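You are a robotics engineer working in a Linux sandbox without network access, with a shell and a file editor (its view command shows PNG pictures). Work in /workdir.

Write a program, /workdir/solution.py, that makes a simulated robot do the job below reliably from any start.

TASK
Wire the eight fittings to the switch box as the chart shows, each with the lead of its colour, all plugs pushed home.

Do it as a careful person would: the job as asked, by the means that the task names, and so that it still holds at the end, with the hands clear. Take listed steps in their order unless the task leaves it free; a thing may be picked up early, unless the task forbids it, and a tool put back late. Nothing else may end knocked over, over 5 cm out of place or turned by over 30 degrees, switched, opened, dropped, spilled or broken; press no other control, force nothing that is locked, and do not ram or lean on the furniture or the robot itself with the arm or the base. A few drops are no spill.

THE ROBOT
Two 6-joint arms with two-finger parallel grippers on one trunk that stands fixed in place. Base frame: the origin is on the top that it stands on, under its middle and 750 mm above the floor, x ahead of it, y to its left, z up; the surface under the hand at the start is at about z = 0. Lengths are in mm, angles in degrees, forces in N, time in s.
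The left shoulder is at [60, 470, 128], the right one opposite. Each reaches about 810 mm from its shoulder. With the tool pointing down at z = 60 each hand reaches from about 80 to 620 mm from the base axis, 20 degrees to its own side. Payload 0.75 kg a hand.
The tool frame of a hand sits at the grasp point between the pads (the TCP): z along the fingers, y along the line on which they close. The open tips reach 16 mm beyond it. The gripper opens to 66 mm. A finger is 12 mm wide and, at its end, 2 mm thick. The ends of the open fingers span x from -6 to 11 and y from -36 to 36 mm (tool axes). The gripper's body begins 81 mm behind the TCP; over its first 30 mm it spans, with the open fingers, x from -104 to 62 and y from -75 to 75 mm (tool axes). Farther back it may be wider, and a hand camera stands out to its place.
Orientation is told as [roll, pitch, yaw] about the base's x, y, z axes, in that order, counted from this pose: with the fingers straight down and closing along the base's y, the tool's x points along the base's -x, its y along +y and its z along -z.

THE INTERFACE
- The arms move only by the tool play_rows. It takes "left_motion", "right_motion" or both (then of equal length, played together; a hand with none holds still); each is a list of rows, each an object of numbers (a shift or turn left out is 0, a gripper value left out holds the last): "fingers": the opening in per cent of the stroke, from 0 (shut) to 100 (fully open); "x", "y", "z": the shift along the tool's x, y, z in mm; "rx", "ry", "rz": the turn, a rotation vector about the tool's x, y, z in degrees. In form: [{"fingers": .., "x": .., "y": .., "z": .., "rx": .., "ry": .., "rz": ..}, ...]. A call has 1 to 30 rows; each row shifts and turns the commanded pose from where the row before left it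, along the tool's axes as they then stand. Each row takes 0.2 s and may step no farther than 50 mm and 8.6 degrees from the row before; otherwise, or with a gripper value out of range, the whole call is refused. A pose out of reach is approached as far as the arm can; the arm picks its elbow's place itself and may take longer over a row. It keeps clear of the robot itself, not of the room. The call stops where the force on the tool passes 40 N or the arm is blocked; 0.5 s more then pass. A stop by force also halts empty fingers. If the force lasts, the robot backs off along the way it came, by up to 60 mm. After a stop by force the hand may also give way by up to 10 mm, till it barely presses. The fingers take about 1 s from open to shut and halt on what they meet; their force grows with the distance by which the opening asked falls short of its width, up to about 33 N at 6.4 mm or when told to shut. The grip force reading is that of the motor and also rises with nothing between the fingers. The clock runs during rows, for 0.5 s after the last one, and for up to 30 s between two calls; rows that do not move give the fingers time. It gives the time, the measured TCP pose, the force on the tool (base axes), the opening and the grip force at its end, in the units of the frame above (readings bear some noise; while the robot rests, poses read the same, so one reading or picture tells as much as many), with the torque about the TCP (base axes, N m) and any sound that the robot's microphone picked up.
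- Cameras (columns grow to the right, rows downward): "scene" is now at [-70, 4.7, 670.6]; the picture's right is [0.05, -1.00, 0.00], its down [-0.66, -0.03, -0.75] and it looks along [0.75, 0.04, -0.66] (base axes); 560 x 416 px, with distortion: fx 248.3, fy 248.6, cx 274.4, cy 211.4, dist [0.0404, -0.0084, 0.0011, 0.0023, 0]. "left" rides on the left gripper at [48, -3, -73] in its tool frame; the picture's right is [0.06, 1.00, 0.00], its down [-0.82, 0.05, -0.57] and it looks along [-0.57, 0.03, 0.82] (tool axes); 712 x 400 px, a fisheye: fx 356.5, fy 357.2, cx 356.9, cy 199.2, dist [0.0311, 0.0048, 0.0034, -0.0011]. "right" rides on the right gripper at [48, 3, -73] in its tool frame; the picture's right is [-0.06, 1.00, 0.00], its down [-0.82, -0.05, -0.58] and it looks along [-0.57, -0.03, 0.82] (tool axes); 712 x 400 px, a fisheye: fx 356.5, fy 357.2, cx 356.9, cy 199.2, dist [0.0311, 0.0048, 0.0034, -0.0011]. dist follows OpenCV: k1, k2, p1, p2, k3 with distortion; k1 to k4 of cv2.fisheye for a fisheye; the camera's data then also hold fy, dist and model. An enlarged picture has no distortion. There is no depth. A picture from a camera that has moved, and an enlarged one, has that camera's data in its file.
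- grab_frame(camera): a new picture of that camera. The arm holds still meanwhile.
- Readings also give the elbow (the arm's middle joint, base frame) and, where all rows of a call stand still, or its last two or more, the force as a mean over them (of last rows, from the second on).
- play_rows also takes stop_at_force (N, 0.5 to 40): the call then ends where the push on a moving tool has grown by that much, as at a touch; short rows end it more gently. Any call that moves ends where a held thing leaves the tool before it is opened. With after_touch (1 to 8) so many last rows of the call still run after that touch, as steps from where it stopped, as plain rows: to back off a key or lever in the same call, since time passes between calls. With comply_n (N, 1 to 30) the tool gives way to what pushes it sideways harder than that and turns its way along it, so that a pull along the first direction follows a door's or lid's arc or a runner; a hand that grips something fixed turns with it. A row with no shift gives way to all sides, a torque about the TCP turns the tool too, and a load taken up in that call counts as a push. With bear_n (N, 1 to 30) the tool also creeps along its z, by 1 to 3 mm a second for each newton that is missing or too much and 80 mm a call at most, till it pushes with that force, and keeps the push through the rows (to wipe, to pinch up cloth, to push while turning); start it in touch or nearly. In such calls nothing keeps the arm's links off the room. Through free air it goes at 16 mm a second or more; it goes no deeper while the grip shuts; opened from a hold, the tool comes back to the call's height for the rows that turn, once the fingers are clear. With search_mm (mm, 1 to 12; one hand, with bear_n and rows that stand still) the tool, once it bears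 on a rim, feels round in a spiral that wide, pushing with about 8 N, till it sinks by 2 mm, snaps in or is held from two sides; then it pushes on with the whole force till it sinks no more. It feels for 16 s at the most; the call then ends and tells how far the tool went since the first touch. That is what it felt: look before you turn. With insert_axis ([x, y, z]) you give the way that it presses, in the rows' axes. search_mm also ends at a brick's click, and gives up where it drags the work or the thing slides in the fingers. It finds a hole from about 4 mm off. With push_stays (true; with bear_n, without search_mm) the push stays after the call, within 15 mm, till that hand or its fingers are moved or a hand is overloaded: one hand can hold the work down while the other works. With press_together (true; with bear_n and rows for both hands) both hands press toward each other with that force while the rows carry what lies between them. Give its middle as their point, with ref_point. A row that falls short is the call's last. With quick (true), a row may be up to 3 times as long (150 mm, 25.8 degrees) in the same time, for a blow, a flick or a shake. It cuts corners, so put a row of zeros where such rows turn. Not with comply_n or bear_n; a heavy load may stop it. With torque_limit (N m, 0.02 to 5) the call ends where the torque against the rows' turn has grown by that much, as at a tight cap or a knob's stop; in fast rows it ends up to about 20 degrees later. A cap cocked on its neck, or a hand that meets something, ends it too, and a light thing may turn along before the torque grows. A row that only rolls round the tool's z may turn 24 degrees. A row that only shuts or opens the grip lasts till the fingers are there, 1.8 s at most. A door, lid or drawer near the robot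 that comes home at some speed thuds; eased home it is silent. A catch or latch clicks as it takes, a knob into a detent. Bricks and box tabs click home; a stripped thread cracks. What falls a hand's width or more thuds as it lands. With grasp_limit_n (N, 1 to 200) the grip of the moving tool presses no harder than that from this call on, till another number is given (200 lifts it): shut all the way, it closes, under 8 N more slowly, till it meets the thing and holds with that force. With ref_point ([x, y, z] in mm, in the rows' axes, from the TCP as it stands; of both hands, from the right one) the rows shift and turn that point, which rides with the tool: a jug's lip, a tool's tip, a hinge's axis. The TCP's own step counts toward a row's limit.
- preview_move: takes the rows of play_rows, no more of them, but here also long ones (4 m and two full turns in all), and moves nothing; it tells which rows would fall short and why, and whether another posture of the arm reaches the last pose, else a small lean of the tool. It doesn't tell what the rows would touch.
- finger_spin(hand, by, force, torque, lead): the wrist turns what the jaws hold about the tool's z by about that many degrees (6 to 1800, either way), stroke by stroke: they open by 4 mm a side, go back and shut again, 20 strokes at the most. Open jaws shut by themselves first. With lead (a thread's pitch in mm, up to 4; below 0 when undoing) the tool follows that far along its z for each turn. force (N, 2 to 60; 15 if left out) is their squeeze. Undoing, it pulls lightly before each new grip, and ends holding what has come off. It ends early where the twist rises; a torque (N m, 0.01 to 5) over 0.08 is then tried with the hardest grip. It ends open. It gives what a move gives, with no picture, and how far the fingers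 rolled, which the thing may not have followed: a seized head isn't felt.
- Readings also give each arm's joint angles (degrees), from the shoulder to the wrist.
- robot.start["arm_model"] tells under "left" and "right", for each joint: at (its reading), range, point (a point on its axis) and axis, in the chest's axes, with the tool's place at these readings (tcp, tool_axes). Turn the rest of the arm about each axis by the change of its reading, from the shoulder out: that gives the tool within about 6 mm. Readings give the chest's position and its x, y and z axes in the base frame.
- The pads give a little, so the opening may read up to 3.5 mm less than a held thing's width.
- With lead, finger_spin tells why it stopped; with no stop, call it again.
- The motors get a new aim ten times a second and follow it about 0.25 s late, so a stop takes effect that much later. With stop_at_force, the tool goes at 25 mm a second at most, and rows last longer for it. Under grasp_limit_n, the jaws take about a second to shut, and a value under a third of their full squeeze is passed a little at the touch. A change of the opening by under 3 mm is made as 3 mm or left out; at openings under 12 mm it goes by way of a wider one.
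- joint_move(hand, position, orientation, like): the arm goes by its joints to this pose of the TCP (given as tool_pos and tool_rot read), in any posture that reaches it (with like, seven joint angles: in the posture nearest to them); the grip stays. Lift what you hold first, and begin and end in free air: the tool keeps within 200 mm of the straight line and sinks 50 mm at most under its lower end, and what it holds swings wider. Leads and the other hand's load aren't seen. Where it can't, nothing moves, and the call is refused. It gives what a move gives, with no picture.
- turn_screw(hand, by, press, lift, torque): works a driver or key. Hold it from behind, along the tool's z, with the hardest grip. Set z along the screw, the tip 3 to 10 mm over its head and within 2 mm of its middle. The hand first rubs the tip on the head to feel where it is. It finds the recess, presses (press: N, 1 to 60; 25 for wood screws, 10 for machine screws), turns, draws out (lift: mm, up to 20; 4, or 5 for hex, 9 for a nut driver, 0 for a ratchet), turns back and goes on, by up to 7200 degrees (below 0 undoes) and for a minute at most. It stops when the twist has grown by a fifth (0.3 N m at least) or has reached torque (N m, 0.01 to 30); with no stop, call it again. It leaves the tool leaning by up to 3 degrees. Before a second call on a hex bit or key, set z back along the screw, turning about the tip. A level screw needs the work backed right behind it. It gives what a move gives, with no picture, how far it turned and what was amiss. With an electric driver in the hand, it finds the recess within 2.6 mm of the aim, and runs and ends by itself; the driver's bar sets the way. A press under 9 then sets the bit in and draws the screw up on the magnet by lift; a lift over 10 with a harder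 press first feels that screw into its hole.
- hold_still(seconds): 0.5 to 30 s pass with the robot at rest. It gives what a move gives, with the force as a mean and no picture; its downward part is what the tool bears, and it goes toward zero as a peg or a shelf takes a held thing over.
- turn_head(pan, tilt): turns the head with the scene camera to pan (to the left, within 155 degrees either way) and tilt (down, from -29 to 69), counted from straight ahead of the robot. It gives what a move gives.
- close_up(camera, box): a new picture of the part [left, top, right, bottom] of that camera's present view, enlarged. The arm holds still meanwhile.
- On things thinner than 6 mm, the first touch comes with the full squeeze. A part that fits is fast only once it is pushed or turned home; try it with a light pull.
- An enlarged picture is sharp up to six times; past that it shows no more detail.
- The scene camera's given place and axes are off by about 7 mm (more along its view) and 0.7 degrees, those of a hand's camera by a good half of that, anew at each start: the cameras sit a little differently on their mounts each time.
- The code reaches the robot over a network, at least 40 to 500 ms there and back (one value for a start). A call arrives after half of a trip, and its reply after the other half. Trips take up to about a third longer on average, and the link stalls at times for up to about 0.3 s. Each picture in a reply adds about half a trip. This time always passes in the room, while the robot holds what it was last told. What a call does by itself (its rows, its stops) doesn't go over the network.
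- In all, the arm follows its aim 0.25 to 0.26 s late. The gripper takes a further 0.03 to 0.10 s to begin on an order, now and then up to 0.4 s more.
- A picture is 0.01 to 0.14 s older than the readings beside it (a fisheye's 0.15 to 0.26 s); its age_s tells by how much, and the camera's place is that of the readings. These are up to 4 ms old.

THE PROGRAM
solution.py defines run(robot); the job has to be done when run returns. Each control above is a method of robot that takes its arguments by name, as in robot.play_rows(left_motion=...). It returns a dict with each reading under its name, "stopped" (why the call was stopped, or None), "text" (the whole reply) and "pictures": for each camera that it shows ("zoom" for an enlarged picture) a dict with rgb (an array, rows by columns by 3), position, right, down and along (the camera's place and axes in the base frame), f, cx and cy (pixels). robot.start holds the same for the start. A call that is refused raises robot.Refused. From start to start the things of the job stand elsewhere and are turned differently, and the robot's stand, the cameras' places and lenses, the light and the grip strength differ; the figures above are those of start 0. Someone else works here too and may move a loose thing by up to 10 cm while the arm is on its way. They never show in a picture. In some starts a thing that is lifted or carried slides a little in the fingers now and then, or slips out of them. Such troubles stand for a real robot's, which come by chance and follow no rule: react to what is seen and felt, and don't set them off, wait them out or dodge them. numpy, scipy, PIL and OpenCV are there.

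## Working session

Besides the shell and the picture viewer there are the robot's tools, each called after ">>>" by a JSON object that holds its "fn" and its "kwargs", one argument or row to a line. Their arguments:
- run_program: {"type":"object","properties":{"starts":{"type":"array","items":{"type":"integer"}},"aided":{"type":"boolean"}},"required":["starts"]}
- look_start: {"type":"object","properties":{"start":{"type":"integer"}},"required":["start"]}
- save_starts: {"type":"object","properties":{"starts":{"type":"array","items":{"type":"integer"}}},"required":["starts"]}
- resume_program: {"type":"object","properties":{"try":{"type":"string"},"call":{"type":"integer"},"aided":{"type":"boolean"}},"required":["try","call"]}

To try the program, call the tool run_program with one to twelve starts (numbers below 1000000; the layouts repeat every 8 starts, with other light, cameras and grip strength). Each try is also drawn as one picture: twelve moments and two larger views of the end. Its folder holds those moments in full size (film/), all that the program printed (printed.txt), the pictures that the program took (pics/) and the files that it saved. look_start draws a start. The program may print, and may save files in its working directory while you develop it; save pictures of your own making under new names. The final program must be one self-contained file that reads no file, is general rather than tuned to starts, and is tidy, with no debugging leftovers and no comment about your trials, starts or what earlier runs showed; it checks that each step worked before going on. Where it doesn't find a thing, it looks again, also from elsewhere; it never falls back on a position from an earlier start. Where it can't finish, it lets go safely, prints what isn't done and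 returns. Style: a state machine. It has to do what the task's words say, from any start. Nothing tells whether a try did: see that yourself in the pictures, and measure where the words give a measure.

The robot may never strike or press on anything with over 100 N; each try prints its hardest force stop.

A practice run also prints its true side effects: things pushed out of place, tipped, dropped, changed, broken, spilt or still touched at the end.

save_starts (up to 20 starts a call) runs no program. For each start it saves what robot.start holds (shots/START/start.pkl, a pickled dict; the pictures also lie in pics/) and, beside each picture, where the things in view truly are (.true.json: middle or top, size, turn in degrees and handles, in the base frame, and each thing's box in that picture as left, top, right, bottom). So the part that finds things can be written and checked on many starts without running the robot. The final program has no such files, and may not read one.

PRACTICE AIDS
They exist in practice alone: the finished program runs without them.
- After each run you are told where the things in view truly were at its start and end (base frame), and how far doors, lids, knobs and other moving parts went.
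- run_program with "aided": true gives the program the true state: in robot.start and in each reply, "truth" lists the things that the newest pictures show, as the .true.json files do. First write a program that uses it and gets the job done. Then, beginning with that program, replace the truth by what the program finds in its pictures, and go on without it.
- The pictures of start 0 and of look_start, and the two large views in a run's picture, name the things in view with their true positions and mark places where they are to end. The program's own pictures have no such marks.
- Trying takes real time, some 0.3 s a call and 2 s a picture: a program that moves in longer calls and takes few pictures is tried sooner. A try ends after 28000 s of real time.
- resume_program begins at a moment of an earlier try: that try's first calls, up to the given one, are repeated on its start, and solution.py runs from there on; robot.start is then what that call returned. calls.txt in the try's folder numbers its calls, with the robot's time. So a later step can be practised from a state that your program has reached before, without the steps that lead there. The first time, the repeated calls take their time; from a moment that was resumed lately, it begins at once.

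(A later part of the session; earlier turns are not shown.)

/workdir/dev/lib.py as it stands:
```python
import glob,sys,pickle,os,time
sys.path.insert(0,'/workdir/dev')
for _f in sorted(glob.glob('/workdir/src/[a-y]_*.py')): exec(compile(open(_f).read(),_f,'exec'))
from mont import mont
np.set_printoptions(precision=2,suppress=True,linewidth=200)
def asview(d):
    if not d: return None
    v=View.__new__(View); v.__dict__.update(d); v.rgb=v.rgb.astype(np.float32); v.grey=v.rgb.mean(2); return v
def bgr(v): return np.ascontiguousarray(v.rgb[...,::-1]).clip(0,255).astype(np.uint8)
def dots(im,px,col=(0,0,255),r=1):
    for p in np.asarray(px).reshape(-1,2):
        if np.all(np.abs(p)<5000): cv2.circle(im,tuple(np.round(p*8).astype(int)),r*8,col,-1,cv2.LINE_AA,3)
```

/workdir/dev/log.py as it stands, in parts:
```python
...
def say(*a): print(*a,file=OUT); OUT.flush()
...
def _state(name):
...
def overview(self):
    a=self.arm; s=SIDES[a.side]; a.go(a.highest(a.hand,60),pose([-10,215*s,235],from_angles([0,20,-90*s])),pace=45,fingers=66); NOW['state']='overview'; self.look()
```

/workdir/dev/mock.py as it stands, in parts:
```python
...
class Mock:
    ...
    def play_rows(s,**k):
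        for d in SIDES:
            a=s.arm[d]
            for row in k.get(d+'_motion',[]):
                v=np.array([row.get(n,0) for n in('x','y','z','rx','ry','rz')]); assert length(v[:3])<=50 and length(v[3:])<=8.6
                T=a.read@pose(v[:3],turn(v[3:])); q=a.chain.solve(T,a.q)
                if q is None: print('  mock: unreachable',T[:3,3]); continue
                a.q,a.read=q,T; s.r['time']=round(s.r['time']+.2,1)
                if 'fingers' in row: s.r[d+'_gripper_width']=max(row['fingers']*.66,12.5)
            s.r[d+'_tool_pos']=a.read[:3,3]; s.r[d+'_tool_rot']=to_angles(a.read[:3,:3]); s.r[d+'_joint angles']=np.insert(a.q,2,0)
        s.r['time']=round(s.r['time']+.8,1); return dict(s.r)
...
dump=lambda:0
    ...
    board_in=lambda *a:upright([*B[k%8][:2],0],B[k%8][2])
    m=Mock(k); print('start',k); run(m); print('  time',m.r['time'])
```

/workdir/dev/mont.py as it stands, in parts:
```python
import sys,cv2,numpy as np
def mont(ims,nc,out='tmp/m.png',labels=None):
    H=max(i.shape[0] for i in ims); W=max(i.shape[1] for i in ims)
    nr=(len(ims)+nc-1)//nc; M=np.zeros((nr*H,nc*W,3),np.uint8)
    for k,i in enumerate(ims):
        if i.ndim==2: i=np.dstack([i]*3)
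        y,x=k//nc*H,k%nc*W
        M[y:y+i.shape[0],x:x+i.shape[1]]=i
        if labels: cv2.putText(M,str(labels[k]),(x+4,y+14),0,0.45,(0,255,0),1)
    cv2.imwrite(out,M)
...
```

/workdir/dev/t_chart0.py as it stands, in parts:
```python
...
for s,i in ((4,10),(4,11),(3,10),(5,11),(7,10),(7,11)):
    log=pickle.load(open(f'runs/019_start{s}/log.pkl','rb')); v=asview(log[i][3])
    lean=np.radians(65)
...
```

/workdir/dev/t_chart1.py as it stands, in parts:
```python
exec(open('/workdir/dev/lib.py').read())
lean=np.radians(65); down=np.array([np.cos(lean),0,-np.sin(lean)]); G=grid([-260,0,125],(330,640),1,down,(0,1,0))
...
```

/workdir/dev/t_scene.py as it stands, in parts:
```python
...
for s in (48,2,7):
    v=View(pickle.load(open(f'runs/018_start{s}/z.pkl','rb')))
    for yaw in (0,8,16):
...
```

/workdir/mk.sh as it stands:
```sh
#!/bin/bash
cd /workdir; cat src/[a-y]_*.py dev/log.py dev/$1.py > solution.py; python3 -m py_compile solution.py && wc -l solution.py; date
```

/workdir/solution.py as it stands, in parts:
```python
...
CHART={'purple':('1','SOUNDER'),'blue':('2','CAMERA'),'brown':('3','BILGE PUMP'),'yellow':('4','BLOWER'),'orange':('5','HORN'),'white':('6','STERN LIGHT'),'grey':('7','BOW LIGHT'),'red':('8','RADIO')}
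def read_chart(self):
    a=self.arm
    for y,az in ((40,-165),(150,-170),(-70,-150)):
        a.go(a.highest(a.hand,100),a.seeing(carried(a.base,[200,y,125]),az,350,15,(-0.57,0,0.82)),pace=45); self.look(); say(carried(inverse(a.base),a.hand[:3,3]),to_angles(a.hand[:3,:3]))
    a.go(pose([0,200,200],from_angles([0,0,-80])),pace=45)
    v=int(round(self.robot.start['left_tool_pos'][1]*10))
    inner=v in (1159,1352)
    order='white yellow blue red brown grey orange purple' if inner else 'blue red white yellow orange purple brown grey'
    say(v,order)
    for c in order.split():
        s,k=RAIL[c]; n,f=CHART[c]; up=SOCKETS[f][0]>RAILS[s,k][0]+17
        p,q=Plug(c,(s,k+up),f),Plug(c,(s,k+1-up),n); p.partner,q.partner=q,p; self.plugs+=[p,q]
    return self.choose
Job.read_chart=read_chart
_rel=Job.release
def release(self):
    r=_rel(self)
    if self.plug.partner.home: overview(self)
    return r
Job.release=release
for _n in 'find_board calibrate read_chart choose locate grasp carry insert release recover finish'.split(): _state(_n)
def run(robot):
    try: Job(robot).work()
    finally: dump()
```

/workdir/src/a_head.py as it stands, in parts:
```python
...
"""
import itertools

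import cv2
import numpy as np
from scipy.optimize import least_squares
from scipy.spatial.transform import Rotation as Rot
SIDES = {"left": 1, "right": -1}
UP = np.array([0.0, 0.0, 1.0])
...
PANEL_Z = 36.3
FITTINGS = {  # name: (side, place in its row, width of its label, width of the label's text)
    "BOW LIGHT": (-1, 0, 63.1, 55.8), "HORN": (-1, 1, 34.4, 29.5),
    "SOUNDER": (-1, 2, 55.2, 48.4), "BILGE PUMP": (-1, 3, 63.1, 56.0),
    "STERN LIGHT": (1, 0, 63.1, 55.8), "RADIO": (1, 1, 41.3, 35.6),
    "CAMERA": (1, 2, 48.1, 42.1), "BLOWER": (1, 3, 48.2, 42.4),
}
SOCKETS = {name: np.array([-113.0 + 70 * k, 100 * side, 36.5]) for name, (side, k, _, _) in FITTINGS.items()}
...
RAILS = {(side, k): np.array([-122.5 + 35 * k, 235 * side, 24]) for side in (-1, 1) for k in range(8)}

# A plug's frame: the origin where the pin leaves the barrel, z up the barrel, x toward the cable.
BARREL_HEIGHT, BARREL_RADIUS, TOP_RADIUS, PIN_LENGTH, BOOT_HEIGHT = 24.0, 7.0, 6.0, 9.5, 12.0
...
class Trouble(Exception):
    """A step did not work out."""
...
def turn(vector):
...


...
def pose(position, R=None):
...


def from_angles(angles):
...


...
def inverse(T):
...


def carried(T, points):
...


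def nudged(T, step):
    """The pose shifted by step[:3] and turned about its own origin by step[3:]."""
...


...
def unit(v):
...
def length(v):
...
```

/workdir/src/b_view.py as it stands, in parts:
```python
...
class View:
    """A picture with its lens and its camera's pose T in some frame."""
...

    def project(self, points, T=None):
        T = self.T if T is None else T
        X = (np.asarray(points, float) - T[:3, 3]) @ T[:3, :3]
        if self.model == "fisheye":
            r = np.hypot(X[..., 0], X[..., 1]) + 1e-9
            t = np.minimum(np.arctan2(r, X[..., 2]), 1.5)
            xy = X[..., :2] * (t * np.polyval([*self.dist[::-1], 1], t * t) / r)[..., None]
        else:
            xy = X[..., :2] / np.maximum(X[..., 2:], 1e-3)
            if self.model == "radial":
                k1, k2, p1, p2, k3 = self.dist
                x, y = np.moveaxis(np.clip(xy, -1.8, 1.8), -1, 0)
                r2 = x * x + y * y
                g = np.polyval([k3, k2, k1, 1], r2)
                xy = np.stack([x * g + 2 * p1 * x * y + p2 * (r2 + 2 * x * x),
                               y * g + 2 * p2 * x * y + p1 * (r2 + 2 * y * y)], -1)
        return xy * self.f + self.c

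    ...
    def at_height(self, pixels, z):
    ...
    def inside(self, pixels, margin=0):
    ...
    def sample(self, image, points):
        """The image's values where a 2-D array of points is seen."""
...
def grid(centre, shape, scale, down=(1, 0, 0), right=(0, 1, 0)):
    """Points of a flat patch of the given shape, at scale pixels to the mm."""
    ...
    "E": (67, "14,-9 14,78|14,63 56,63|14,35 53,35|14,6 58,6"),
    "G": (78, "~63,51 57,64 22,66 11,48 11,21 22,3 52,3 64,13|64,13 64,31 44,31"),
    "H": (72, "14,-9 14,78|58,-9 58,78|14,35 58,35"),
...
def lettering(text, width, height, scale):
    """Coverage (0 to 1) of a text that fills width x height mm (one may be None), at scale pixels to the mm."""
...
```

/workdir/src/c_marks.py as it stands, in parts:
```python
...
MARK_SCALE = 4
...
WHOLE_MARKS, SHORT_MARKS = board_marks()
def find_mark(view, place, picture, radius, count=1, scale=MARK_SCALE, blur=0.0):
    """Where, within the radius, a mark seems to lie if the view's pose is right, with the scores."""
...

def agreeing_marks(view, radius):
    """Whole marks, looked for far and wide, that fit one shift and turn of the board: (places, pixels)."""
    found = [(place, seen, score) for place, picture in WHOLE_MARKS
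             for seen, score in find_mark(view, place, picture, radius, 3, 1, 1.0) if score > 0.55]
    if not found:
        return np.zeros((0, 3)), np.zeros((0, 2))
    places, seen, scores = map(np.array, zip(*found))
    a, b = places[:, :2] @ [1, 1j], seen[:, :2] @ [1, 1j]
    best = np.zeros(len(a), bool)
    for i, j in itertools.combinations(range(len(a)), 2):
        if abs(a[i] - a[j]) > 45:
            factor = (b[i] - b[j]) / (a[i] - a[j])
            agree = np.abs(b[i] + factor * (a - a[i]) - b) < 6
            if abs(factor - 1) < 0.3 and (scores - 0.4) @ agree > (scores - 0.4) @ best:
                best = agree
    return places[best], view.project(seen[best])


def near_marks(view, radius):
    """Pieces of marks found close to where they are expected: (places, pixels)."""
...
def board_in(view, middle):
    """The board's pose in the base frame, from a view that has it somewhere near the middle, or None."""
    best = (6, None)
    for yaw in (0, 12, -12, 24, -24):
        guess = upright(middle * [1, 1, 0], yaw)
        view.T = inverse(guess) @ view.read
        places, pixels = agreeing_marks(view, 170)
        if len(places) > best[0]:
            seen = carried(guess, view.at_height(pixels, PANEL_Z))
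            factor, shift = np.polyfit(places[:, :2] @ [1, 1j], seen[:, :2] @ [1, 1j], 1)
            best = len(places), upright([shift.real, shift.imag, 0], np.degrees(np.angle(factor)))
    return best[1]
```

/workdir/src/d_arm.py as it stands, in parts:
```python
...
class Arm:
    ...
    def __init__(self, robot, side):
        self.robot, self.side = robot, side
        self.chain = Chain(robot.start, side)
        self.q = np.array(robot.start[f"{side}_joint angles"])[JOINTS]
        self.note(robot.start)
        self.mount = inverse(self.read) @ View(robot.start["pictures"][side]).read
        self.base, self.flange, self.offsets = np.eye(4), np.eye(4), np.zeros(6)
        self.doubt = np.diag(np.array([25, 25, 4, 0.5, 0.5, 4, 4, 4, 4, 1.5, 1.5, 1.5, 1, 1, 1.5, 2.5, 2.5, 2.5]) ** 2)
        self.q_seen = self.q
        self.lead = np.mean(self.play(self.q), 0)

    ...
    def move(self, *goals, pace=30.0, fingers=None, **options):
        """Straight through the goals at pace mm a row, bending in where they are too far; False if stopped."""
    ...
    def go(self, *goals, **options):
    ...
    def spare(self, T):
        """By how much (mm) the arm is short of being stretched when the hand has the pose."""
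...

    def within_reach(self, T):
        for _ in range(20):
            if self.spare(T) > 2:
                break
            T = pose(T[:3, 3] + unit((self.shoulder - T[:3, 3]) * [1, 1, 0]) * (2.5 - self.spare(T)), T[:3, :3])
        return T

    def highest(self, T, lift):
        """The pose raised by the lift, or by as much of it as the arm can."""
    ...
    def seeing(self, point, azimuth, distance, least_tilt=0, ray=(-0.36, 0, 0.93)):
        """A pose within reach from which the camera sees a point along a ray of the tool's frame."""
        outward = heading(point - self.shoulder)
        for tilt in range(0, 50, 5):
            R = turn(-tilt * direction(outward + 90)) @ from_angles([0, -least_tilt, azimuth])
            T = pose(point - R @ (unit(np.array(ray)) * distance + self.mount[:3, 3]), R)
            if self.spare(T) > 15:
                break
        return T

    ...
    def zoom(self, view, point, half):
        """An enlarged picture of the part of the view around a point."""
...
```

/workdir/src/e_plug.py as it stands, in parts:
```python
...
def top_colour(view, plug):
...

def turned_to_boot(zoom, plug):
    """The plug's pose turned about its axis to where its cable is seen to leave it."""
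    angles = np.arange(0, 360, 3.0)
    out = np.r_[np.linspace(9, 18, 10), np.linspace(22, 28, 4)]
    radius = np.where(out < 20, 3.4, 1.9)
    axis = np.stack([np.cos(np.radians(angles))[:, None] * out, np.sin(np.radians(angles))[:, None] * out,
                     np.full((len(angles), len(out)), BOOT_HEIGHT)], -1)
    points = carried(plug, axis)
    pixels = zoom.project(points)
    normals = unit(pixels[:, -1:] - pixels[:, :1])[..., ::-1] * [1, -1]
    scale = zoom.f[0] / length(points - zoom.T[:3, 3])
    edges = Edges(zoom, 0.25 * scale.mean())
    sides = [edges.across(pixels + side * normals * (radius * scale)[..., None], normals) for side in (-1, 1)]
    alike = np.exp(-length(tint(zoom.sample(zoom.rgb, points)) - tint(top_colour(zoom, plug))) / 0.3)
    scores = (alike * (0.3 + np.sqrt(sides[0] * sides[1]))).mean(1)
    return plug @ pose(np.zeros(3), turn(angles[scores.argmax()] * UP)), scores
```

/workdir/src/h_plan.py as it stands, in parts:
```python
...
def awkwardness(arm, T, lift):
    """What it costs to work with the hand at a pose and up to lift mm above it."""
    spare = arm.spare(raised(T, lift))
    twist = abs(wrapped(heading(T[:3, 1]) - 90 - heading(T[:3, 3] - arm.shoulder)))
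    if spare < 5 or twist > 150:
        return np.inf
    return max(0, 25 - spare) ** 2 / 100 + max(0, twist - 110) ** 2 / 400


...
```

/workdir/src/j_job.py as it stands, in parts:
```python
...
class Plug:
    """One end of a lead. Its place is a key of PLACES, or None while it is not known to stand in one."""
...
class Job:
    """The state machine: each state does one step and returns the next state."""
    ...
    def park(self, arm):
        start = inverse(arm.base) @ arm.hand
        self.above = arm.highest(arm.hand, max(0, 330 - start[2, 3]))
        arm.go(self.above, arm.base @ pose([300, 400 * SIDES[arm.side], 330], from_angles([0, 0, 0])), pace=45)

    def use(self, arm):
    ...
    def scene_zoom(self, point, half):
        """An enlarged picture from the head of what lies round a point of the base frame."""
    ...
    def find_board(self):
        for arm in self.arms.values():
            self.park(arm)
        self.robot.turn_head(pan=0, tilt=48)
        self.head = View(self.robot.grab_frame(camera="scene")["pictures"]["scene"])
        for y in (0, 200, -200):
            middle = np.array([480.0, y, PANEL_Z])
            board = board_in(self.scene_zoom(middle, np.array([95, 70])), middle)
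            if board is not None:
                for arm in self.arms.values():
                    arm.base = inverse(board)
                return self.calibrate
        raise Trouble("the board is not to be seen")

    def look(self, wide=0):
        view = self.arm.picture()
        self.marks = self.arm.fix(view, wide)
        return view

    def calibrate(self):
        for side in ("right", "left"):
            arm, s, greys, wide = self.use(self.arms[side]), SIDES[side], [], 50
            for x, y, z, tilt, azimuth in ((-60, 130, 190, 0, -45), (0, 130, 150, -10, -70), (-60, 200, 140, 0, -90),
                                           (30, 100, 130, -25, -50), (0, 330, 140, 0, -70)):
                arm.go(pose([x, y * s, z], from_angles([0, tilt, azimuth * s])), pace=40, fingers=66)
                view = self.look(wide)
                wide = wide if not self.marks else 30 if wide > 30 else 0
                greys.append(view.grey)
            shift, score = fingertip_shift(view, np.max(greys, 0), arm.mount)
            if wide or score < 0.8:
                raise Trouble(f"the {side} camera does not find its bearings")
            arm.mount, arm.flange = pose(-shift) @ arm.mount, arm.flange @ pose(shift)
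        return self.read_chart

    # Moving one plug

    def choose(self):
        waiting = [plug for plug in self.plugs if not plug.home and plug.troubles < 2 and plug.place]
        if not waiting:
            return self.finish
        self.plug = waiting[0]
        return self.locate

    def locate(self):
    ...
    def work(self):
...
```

View /workdir/tmp/m.png

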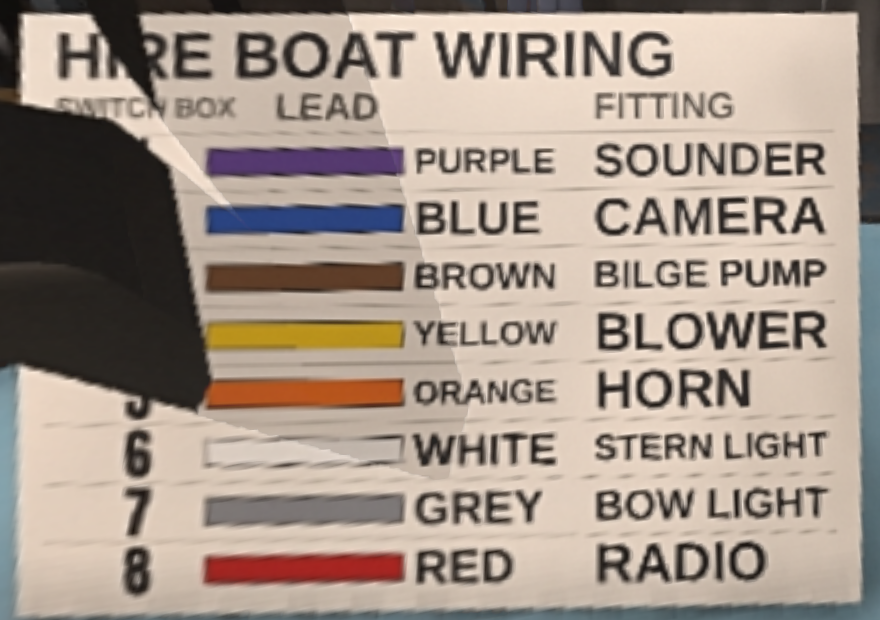

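```bash
cd /workdir; python3 - <<'EOF'
p='src/b_view.py'; s=open(p).read()
s=s.replace('''    "G": (78,''','''    "F": (61, "14,-9 14,78|14,63 55,63|14,33 52,33"),
    "G": (78,''')
open(p,'w').write(s)
p='src/c_marks.py'; s=open(p).read()
s=s.replace('''def agreeing_marks(view, radius):
    """Whole marks, looked for far and wide, that fit one shift and turn of the board: (places, pixels)."""
    found = [(place, seen, score) for place, picture in WHOLE_MARKS''','''def agreeing_marks(view, radius, marks=WHOLE_MARKS):
    """Marks, looked for far and wide, that fit one shift and turn of what bears them: (places, pixels)."""
    found = [(place, seen, score) for place, picture in marks''')
s+='''

def refitted(view, T, places, pixels, leeway):
    """The pose, near T, of something whose marks a view shows at these pixels."""
    def misfit(step):
        return np.r_[(view.project(carried(nudged(T, step), places)) - pixels).ravel(), step / np.array(leeway)]

    return nudged(T, least_squares(misfit, np.zeros(6), loss="soft_l1").x)
'''
open(p,'w').write(s)
p='src/b_view.py'; s=open(p).read()
s=s.replace('''    def project(self, points, T=None):''','''    def within(self, frame):
        """The same view with its pose told in a frame that has the given pose."""
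        view = copy.copy(self)
        view.T = inverse(frame) @ self.T
        return view

    def project(self, points, T=None):''')
open(p,'w').write(s)
p='src/a_head.py'; s=open(p).read()
s=s.replace("import itertools\n","import copy\nimport itertools\n").replace("import least_squares","import least_squares, linear_sum_assignment")
s=s.replace('''# A plug's frame:''','''# The colours of leads, as shares of white.
COLOURS = {
    "RED": (0.75, 0.15, 0.15), "ORANGE": (0.95, 0.45, 0.12), "YELLOW": (0.95, 0.78, 0.15), "BLUE": (0.17, 0.3, 0.7),
    "PURPLE": (0.45, 0.25, 0.6), "BROWN": (0.45, 0.28, 0.18), "GREY": (0.55, 0.55, 0.56), "WHITE": (0.95, 0.95, 0.94),
}

# A plug's frame:''')
open(p,'w').write(s)
p='src/c_marks.py'; s=open(p).read()
s=s.replace('''        view.T = inverse(guess) @ view.read
        places, pixels = agreeing_marks(view, 170)
        if len(places) > best[0]:
            seen = carried(guess, view.at_height(pixels, PANEL_Z))
''','''        places, pixels = agreeing_marks(view.within(guess), 170)
        if len(places) > best[0]:
            seen = view.at_height(pixels, PANEL_Z)
''')
open(p,'w').write(s)
EOF
cat > src/g_chart.py <<'EOF'


# ---------------------------------------------------------------- the chart

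def printed(text, x, left, width, height):
    """A mark of dark lettering: natural in shape, and as large as fits the width and height."""
    ink = lettering(text, None, height, MARK_SCALE)
    if ink.shape[1] > width * MARK_SCALE or text.isdigit():
        ink = lettering(text, width, height if text.isdigit() else None, MARK_SCALE)
    return np.array([x, left + ink.shape[1] / MARK_SCALE / 2, 0]), 1 - np.pad(ink, 3 * MARK_SCALE)


class Chart:
    """The chart on its stand. Its frame has x down the sheet and y along the lines, from the sheet's middle."""

    HEADINGS = [printed(*word) for word in (
        ("HIRE", -127, -191, 78, 23), ("BOAT", -127, -102, 90, 23), ("WIRING", -127, -2, 119, 23),
        ("SWITCH BOX", -102, -191.5, 89, 14), ("LEAD", -102, -81.5, 50, 14), ("FITTING", -102, 78, 69, 14))]
    COLUMNS = [list("12345678"), list(COLOURS), list(FITTINGS)]
    WORDS = [[printed(word, *layout) for word in words] for words, layout in
             zip(COLUMNS, ((-73.5, -158, 12.8, 23.2), (-74.7, -12, 70.5, 16), (-75.5, 78.3, 116, 18.6)))]
    LINE, HALF_SIZE, MIDDLE_Z, LEAN = np.array([28.9, 0, 0]), np.array([149, 210, 0]), 138, 60

    def __init__(self):
        self.pose = None
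        self.scores = np.zeros((3, 8, 8))  # column, line, word

    def find(self, view, near):
        """Looks for the headings in a view that has the chart somewhere near a place."""
        most = 2
        for yaw, shift in itertools.product((0, 12, -12, 24, -24), (0, 45, -45, -90)):
            guess = pose([near[0] + shift, near[1], self.MIDDLE_Z], turn(yaw * UP) @ turn([0, self.LEAN, 0]))
            places, pixels = agreeing_marks(view.within(guess), 150, self.HEADINGS)
            if len(places) > most:
                most, self.pose = len(places), refitted(view, guess, places, pixels, [60, 150, 2, 0.5, 1, 10])

    def read(self, view):
        for radius in (12, 6):
            facing = view.within(self.pose)
            found = [(place, *hit) for place, picture in self.HEADINGS for hit in find_mark(facing, place, picture, radius, 1, 1.5)]
            scores = np.zeros_like(self.scores)
            for column, line, word in np.ndindex(scores.shape):
                place, picture = self.WORDS[column][word]
                for seen, scores[column, line, word] in find_mark(facing, place + line * self.LINE, picture, radius, 1, 1.5):
                    found.append((place + line * self.LINE, seen, scores[column, line, word]))
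            sure = np.array([(place, seen) for place, seen, score in found if score > 0.82]).reshape(-1, 2, 3)
            if len(sure) < 4:
                self.pose = None
                return
            self.pose = refitted(view, self.pose, sure[:, 0], facing.project(sure[:, 1]), [10, 10, 2, 0.5, 1, 2])
        self.scores = np.maximum(self.scores, scores)

    def unread(self):
        """The (column, line) of each entry that is not read beyond doubt."""
        best = self.scores.argmax(2)
        return [(column, line) for column, line in np.ndindex(best.shape)
                if self.scores[column, line].max() < 0.8 or np.sum(best[column] == best[column, line]) > 1]

    def lines(self):
        """Each line as (socket of the box, colour, fitting)."""
        return [tuple(words[k] for words, k in zip(self.COLUMNS, line)) for line in self.scores.argmax(2).T]

    def entry(self, column, line):
        return carried(self.pose, self.WORDS[column][0][0] + line * self.LINE)

    def distance(self, points):
        local = carried(inverse(self.pose), points)
        return length(local - np.clip(local, -self.HALF_SIZE, self.HALF_SIZE))
EOF
cat > dev/t_chart2.py <<'EOF'
exec(open('/workdir/dev/lib.py').read())
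for s in (4,3,5,7):
    log=pickle.load(open(f'runs/019_start{s}/log.pkl','rb'))
    for order in ((10,11),(11,10)):
      c=Chart()
      for i in order:
        v=asview(log[i][3]); t=time.time()
        if c.pose is None: c.find(v,[-260,20 if i==10 else 130]); print(s,i,'found',None if c.pose is None else (c.pose[:3,3],Rot.from_matrix(c.pose[:3,:3]).as_euler('xyz',degrees=True)),'%.1fs'%(time.time()-t))
        if c.pose is not None: c.read(v)
      if c.pose is not None: print('   ',c.pose[:3,3],Rot.from_matrix(c.pose[:3,:3]).as_euler('xyz',degrees=True),c.unread(),'%.1fs'%(time.time()-t))
    so=np.sort(c.scores,2); print(so[...,-1].ravel(),'\n',so[...,-2].ravel()); 
print(c.lines())
import json
def load(p):
    d=json.load(open(p+'.json')); d['rgb']=cv2.imread(p+'.png')[...,::-1]; return View(d)
vs=[View(pickle.load(open(f'runs/018_start{s}/z.pkl','rb'))) for s in (48,2,7)]+[load(glob.glob(f'runs/019_start{s}/pics/*zoom.png')[0][:-4]) for s in (3,4,5)]
for v in vs:
    B=board_in(v,np.array([480,0,36.]))
    for r in (6,3):
        pl,px=near_marks(v.within(B),r); B=refitted(v,B,pl,px,[20,20,20,2,2,2])
    w=v.within(B)
    white=np.percentile(w.sample(w.rgb,np.concatenate([grid(p,(10,30),1) for p,pic in WHOLE_MARKS[1:9]])),85,axis=(0,1))
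    print(len(pl),white,' '.join('%d,%d,%d'%tuple(100*top_colour(w,pose(RAILS[k]))/white) for k in RAILS if k[1] in(0,3,5,7)))
EOF
python3 dev/t_chart2.py
```

```text
4 10 found (array([-255.75,   -7.68,  138.46]), array([ 0.42, 60.18,  2.23])) 1.1sTraceback (most recent call last):
  File "/workdir/dev/t_chart2.py", line 9, in <module>
    if c.pose is not None: c.read(v)
                           ~~~~~~^^^
  File "/workdir/src/g_chart.py", line 40, in read
    found = [(place, *hit) for place, picture in self.HEADINGS for hit in find_mark(facing, place, picture, radius, 1, 1.5)]
                                                                          ~~~~~~~~~^^^^^^^^^^^^^^^^^^^^^^^^^^^^^^^^^^^^^^^^
  File "/workdir/src/c_marks.py", line 54, in find_mark
    return [(place + [*(offset / scale), 0], score) for offset, score in peaks(scores, count, 6 * scale)]
                                                                         ~~~~~^^^^^^^^^^^^^^^^^^^^^^^^^^
  File "/workdir/src/b_view.py", line 77, in peaks
    scores[max(i - apart, 0):i + apart + 1, max(j - apart, 0):j + apart + 1] = -1
    ~~~~~~^^^^^^^^^^^^^^^^^^^^^^^^^^^^^^^^^^^^^^^^^^^^^^^^^^^^^^^^^^^^^^^^^^
TypeError: slice indices must be integers or None or have an __index__ method
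```

```bash
cd /workdir; sed -i 's/peaks(scores, count, 6 \* scale)/peaks(scores, count, int(6 * scale))/' src/c_marks.py; python3 dev/t_chart2.py
```

```text
4 10 found (array([-255.75,   -7.68,  138.46]), array([ 0.42, 60.18,  2.23])) 1.2s
    [-254.98   -6.05  137.72] [ 0.95 60.43  3.38] [(0, 0), (0, 1), (0, 2), (0, 3), (0, 4), (0, 6)] 0.3s
4 11 found None 1.2s
4 10 found (array([-255.75,   -7.68,  138.46]), array([ 0.42, 60.18,  2.23])) 1.1s
    [-255.23   -6.48  137.93] [ 1.33 60.07  3.53] [(0, 0), (0, 1), (0, 2), (0, 3), (0, 4), (0, 5), (0, 6), (0, 7), (2, 0), (2, 1), (2, 2), (2, 3), (2, 4), (2, 5)] 1.4s
[0.33 0.14 0.5  0.   0.34 0.53 0.95 0.95 0.93 0.94 0.91 0.96 0.93 0.96 0.94 0.94 0.62 0.51 0.44 0.48 0.58 0.76 0.93 0.95] 
 [0.   0.12 0.   0.   0.33 0.51 0.79 0.91 0.5  0.69 0.52 0.48 0.53 0.58 0.57 0.55 0.31 0.41 0.22 0.33 0.29 0.33 0.4  0.45]
3 10 found (array([-267.39,   -8.56,  137.88]), array([ 0.2 , 59.95,  3.65])) 1.1s
    [-262.1    -5.88  137.05] [ 0.99 60.26  3.27] [(0, 0), (0, 1), (0, 2), (0, 3), (0, 4), (0, 6), (0, 7)] 0.3s
3 11 found None 1.1s
3 10 found (array([-267.39,   -8.56,  137.88]), array([ 0.2 , 59.95,  3.65])) 1.1s
    [-263.46   -7.61  138.01] [ 1.26 59.98  3.44] [(0, 0), (0, 1), (0, 2), (0, 3), (0, 4), (0, 5), (0, 7), (2, 0), (2, 1), (2, 2), (2, 3), (2, 4)] 1.4s
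[0.45 0.33 0.   0.   0.33 0.76 0.96 0.95 0.94 0.95 0.92 0.95 0.94 0.96 0.94 0.93 0.45 0.4  0.29 0.36 0.65 0.93 0.92 0.96] 
 [0.39 0.29 0.   0.   0.33 0.72 0.8  0.91 0.49 0.69 0.51 0.48 0.53 0.57 0.54 0.57 0.22 0.29 0.21 0.36 0.28 0.4  0.41 0.46]
5 10 found (array([-260.67,   25.38,  137.65]), array([ 0.14, 59.68, -4.54])) 0.9s
    [-257.7    26.    137.79] [ 0.76 60.28 -4.83] [] 0.3s
5 11 found (array([-257.96,   25.4 ,  138.59]), array([ 0.13, 60.12, -5.8 ])) 0.9s
    [-257.87   25.88  137.97] [ 1.26 59.99 -4.74] [] 0.3s
[0.84 0.95 0.92 0.94 0.94 0.93 0.95 0.95 0.95 0.95 0.94 0.96 0.95 0.96 0.95 0.95 0.96 0.93 0.9  0.94 0.98 0.92 0.93 0.96] 
 [0.75 0.77 0.81 0.76 0.9  0.91 0.8  0.91 0.55 0.69 0.54 0.51 0.57 0.56 0.58 0.57 0.42 0.48 0.35 0.45 0.41 0.43 0.44 0.47]
7 10 found (array([-268.54,    0.81,  137.35]), array([ 0.57, 59.68, -4.51])) 1.1s
    [-264.14    1.95  137.44] [ 0.83 60.1  -5.21] [] 0.3s
7 11 found (array([-264.13,    1.46,  138.34]), array([ 0.19, 60.05, -6.38])) 1.1s
    [-264.52    1.33  137.75] [ 1.27 59.91 -5.11] [] 0.3s
[0.86 0.94 0.91 0.95 0.92 0.91 0.95 0.94 0.94 0.95 0.94 0.96 0.95 0.96 0.95 0.95 0.96 0.93 0.91 0.9  0.97 0.94 0.93 0.96] 
 [0.78 0.79 0.8  0.74 0.87 0.9  0.79 0.9  0.57 0.69 0.58 0.53 0.59 0.59 0.59 0.53 0.43 0.5  0.39 0.45 0.42 0.46 0.44 0.48]
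[('1', 'PURPLE', 'SOUNDER'), ('2', 'BLUE', 'CAMERA'), ('3', 'BROWN', 'BILGE PUMP'), ('4', 'YELLOW', 'BLOWER'), ('5', 'ORANGE', 'HORN'), ('6', 'WHITE', 'STERN LIGHT'), ('7', 'GREY', 'BOW LIGHT'), ('8', 'RED', 'RADIO')]
33 [238.4  239.65 238.8 ] 100,55,22 54,37,25 62,64,65 44,33,65 26,40,74 100,100,99 98,84,21 76,22,21
33 [248.96 248.97 249.28] 100,58,28 58,40,28 68,67,68 49,36,69 28,42,77 101,101,101 101,91,34 85,24,23
33 [252.68 252.66 250.36] 97,52,21 53,36,25 61,61,62 45,32,62 27,39,70 98,97,96 97,83,22 79,23,22
33 [222.19 220.27 213.06] 97,52,23 55,38,26 63,62,63 46,34,64 27,39,71 97,97,95 96,82,22 78,22,21
33 [249.12 247.64 239.29] 95,48,18 51,34,23 60,58,58 43,30,60 27,37,66 94,90,88 95,77,20 76,21,20
33 [240.05 241.28 238.61] 96,53,23 53,37,26 61,62,62 44,32,63 26,39,71 94,94,94 93,81,22 75,22,22
```

```bash
cd /workdir; python3 - <<'EOF'
p='src/a_head.py'; s=open(p).read()
old=s[s.index('    "RED": (0.75'):s.index('}\n\n# A plug')]
s=s.replace(old,'''    "RED": (0.78, 0.22, 0.21), "ORANGE": (0.97, 0.53, 0.22), "YELLOW": (0.97, 0.83, 0.23), "BLUE": (0.27, 0.39, 0.71),
    "PURPLE": (0.45, 0.33, 0.64), "BROWN": (0.54, 0.37, 0.25), "GREY": (0.62, 0.63, 0.63), "WHITE": (0.97, 0.97, 0.96),
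''')
open(p,'w').write(s)
p='src/g_chart.py'; s=open(p).read()
old=s[s.index('    def unread(self)'):s.index('    def entry(self')]
s=s.replace(old,'''    def words(self):
        return np.array([linear_sum_assignment(-scores)[1] for scores in self.scores])

    def unread(self):
        """The columns with an entry that is not read beyond doubt."""
        scores = np.take_along_axis(self.scores, self.words()[..., None], 2)[..., 0]
        return np.flatnonzero(np.any(scores < np.maximum(0.8, self.scores.max(2) - 0.04), 1)).tolist()

    def lines(self):
        """Each line as (socket of the box, colour, fitting)."""
        return [tuple(words[k] for words, k in zip(self.COLUMNS, line)) for line in self.words().T]

''')
s=s.replace('''    def entry(self, column, line):
        return carried(self.pose, self.WORDS[column][0][0] + line * self.LINE)
''','''    def middle(self, column):
        return carried(self.pose, self.WORDS[column][0][0] * [0, 1, 0])
''')
open(p,'w').write(s)
p='src/d_arm.py'; s=open(p).read()
s=s.replace('''    def within_reach(self, T):''','''    def links(self, T):
        """Points along the upper arm and the forearm when the hand has the pose."""
        shoulder, wrist = self.shoulder, carried(T @ inverse(self.flange), self.chain.wrist)
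        along = unit(wrist - shoulder)
        rise = np.sqrt(max(self.chain.stretch ** 2 - length(wrist - shoulder) ** 2, 0)) / 2
        elbow = (shoulder + wrist) / 2 + rise * unit(UP - along * along[2])
        return np.linspace([shoulder, elbow], [elbow, wrist], 16).reshape(-1, 3)

    def within_reach(self, T):''')
open(p,'w').write(s)
p='src/e_plug.py'; s=open(p).read()
s=s.replace('''def turned_to_boot(''','''def white_in(view):
    """The colour that the labels' white has in a view of the board."""
    points = np.concatenate([grid(place, (10, 30), 1) for place, _ in WHOLE_MARKS if abs(place[1]) > 50])
    return np.percentile(view.sample(view.rgb, points)[view.inside(view.project(points))], 85, axis=0)


def unlike(shares, colour):
    """How far colours, given as shares of white, are from that of a lead."""
    seen, known = np.log(np.asarray(shares) + 0.05), np.log(np.array(COLOURS[colour]) + 0.05)
    brighter = (seen - known).mean(-1)
    return np.hypot(length(seen - known - brighter[..., None]), 0.7 * brighter)


def turned_to_boot(''')
open(p,'w').write(s)
p='src/j_job.py'; s=open(p).read()
s=s.replace('''    # Moving one plug
''','''    def read_chart(self):
        chart = self.chart = Chart()
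        for attempt, y in enumerate((40, 170, -90, 100, -30, 260, -180, 40)):
            if chart.pose is None:
                aim = carried(self.arm.base, [200, y, chart.MIDDLE_Z])
            else:
                aim = chart.middle(chart.unread()[-1]) + [0, (0, 30, -30)[attempt % 3], 0]
            arm = self.use(self.arms["left" if carried(inverse(self.arm.base), aim)[1] > -80 else "right"])
            arm.go(arm.seeing(aim, -162 * SIDES[arm.side], 350, 15, arm.mount[:3, 2]), pace=45)
            view = self.look()
            if chart.pose is None:
                chart.find(view, aim)
            if chart.pose is not None:
                chart.read(view)
            if not chart.unread():
                arm.go(pose([0, 200 * SIDES[arm.side], 200], from_angles([0, 0, -80 * SIDES[arm.side]])), pace=45)
                return self.order_leads
        raise Trouble("the chart cannot be read")

    def order_leads(self):
        places = list(self.racked)
        colours = [colour for colour in COLOURS for _ in range(2)]
        misfits = np.array([unlike(list(self.racked.values()), colour) for colour in colours])
        holes = [places[k] for k in linear_sum_assignment(misfits)[1]]
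        leads = []
        for number, colour, fitting in self.chart.lines():
            first, second = sorted(holes[colours.index(colour):][:2], key=lambda hole: length(RAILS[hole] - SOCKETS[fitting]))
            lead = Plug(colour, first, fitting), Plug(colour, second, number)
            lead[0].partner, lead[1].partner = lead[::-1]
            leads.append(lead)
        self.plugs = [plug for lead in sorted(leads, key=self.urgency) for plug in lead]
        return self.choose

    # Moving one plug
''')
s=s.replace('''                    arm.base = inverse(board)
                return self.calibrate
        raise Trouble("the board is not to be seen")
''','''                    arm.base = inverse(board)
                return self.find_leads
        raise Trouble("the board is not to be seen")

    def board_from_head(self, middle, half):
        """An enlarged picture from the head of a part of the board, with its pose in the board's frame."""
        board = inverse(self.arm.base)
        view = self.scene_zoom(carried(board, middle), half)
        places, pixels = agreeing_marks(view.within(board), 40)
        for radius in (6, 3):
            board = refitted(view, board, places, pixels, [20, 20, 20, 2, 2, 2])
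            places, pixels = near_marks(view.within(board), radius)
        return view.within(board)

    def find_leads(self):
        view = self.board_from_head(PANEL_Z * UP, np.array([100, 60]))
        self.racked = {hole: top_colour(view, pose(place)) / white_in(view) for hole, place in RAILS.items()}
        return self.calibrate
''')
s=s.replace("        self.above = arm.highest(","        above = arm.highest(").replace("arm.go(self.above,","arm.go(above,")
open(p,'w').write(s)
EOF
cat > dev/x5.py <<'EOF'

def urgency(self,lead):
    v=int(round(self.robot.start['left_tool_pos'][1]*10))
    inner=v in (1159,1352)
    order='white yellow blue red brown grey orange purple' if inner else 'blue red white yellow orange purple brown grey'
    say(lead[0].colour,[(p.place,p.goal) for p in lead],'chart',self.chart.pose[:3,3])
    return order.upper().split().index(lead[0].colour)
Job.urgency=urgency
_rel=Job.release
def release(self):
    say('    chart clearance %.0f'%self.chart.distance(self.arm.links(self.arm.hand)).min())
    r=_rel(self)
    if self.plug.partner.home: overview(self)
    return r
Job.release=release
for _n in 'find_board find_leads calibrate read_chart order_leads choose locate grasp carry insert release recover finish'.split(): _state(_n)
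def run(robot):
    try: Job(robot).work()
    finally: dump()
EOF
cat > dev/mock_extra.py <<'EOF'
_R={'ORANGE':(-1,0),'BROWN':(-1,2),'GREY':(-1,4),'PURPLE':(-1,6),'BLUE':(1,0),'WHITE':(1,2),'YELLOW':(1,4),'RED':(1,6)}
def find_leads(self):
    self.racked={(s,k+j):np.array(COLOURS[c]) for c,(s,k) in _R.items() for j in (0,1)}; return self.calibrate
Job.find_leads=find_leads
CY=float(os.environ.get('CY',140))
def _find(self,view,near): self.pose=inverse(board_in())@pose([200,CY,138],turn([0,60,0]))
def _read(self,view):
    col=self.unread()[-1]
    for line,row in enumerate([('1','PURPLE','SOUNDER'),('2','BLUE','CAMERA'),('3','BROWN','BILGE PUMP'),('4','YELLOW','BLOWER'),('5','ORANGE','HORN'),('6','WHITE','STERN LIGHT'),('7','GREY','BOW LIGHT'),('8','RED','RADIO')]): self.scores[col,line,self.COLUMNS[col].index(row[col])]=1
Chart.find=_find; Chart.read=_read
EOF
./mk.sh x5; python3 dev/mock.py 4 0; grep clearance tmp/log.txt | awk '{printf "%s ",$3}'; echo;  CY=-70 python3 dev/mock.py 1 48 6;  grep clearance tmp/log.txt | awk '{printf "%s ",$3}'
```

```text
1187 solution.py
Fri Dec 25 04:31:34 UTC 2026
start 4
  time 498.2
start 0
release: the right arm cannot reach that far
release: the right arm cannot reach that far
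release: the right arm cannot reach that far
grasp: out of reach
grasp: out of reach
  time 485.4
41 28 55 16 36 10 37 34 283 201 175 236 210 229 261 173 57 36 59 55 61 44 74 35 212 198 252 160 252 180 177 
start 1
  time 514.0
start 48
release: the right arm cannot reach that far
release: the right arm cannot reach that far
release: the right arm cannot reach that far
grasp: out of reach
grasp: out of reach
  time 501.8
start 6
  time 513.8
211 145 197 208 165 195 245 171 74 77 94 64 105 63 77 81 248 196 246 245 220 227 273 209 70 57 88 53 87 50 56 212 139 191 212 161 194 246 173 82 84 94 73 109 70 85 91 
```

```bash
cd /workdir; python3 - <<'EOF'
p='src/d_arm.py'; s=open(p).read()
old=s[s.index('    def links(self'):s.index('    def within_reach')]
s=s.replace(old,'''    def clearance(self, T):
        """How near the middle of the upper arm or the forearm comes to the chart when the hand has the pose."""
        if self.chart is None:
            return np.inf
        shoulder, wrist = self.shoulder, carried(T @ inverse(self.flange), self.chain.wrist)
        along = unit(wrist - shoulder)
        rise = np.sqrt(max(self.chain.stretch ** 2 - length(wrist - shoulder) ** 2, 0)) / 2
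        elbow = (shoulder + wrist) / 2 + rise * unit(UP - along * along[2])
        return self.chart.distance(np.linspace([shoulder, elbow], [elbow, wrist], 20)).min()

''')
s=s.replace("        self.q_seen = self.q\n        self.lead","        self.q_seen, self.chart = self.q, None\n        self.lead")
s=s.replace("if self.spare(T) > 15:","if self.spare(T) > 15 and self.clearance(T) > 52:")
open(p,'w').write(s)
p='src/h_plan.py'; s=open(p).read()
s=s.replace('''    return max(0, 25 - spare) ** 2 / 100 + max(0, twist - 110) ** 2 / 400
''','''    return max(0, 25 - spare) ** 2 / 100 + max(0, twist - 110) ** 2 / 400 + max(0, 60 - arm.clearance(T)) ** 2 / 80
''')
open(p,'w').write(s)
p='src/j_job.py'; s=open(p).read()
s=s.replace('''            if not chart.unread():
''','''            if not chart.unread():
                self.arms["left"].chart = self.arms["right"].chart = chart
''')
open(p,'w').write(s)
p='dev/log.py'; s=open(p).read()
s=s.replace("a.go(a.highest(a.hand,60),pose([-10,215*s,235],from_angles([0,20,-90*s])),pace=45,fingers=66)","a.move(a.highest(a.hand,40),a.seeing(np.array([0,150*s,30]),-90*s,270,0,(-0.42,0,0.9)),pace=45,fingers=66)")
open(p,'w').write(s)
p='dev/x5.py'; s=open(p).read()
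s=s.replace("self.chart.distance(self.arm.links(self.arm.hand)).min()","self.arm.clearance(self.arm.hand)")
open(p,'w').write(s)
p='dev/mock.py'; s=open(p).read()
s=s.replace("                a.q,a.read=q,T;","                a.chart=CH; c=a.clearance(T)\n                if c<45: s.low.append((NOW['state'],round(c)))\n                a.q,a.read=q,T;")
s=s.replace("m=Mock(k); print('start',k); run(m); print('  time',m.r['time'])","CH=Chart(); CH.pose=pose([200,CY,138],turn([0,60,0])); m=Mock(k); print('start',k); run(m); print('  time',m.r['time'],'low',{t:min(c for u,c in m.low if u==t) for t,_ in m.low})")
open(p,'w').write(s)
EOF
./mk.sh x5; python3 dev/mock.py 4 2 0; grep -E "clearance" tmp/log.txt | awk '{printf "%s ",$3}'; grep plan tmp/log.txt | sed -n 17,24p
```

```text
1190 solution.py
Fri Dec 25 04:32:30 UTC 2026
start 4
  time 498.0 low {'find_board': 24}
start 2
  time 498.0 low {}
start 0
grasp: out of reach
grasp: out of reach
  time 480.8 low {}
58 48 55 49 57 52 59 51 283 201 175 236 210 229 261 173 59 54 60 51 57 52 58 52 201 218 256 167 283 196 173 213 62 58 59 55 61 55 74 56 212 198 252 160 252 180 177     plan left 0.6 [  0. -15. 180.] end 66 want 66
    plan left 2.9 [   0.  -30. -170.] end 87 want 87
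    plan left 0.6 [  0. -15. 180.] end 114 want 114
    plan left 3.4 [  0. -30. 180.] end 105 want 105
    plan left 0.2 [  0.  -5. 180.] end 114 want 114
    plan left 3.4 [  0. -30. 170.] end 102 want 112
    plan left 1.2 [   0.  -15. -160.] end 76 want 66
    plan left 3.2 [   0.  -30. -170.] end 79 want 79
```

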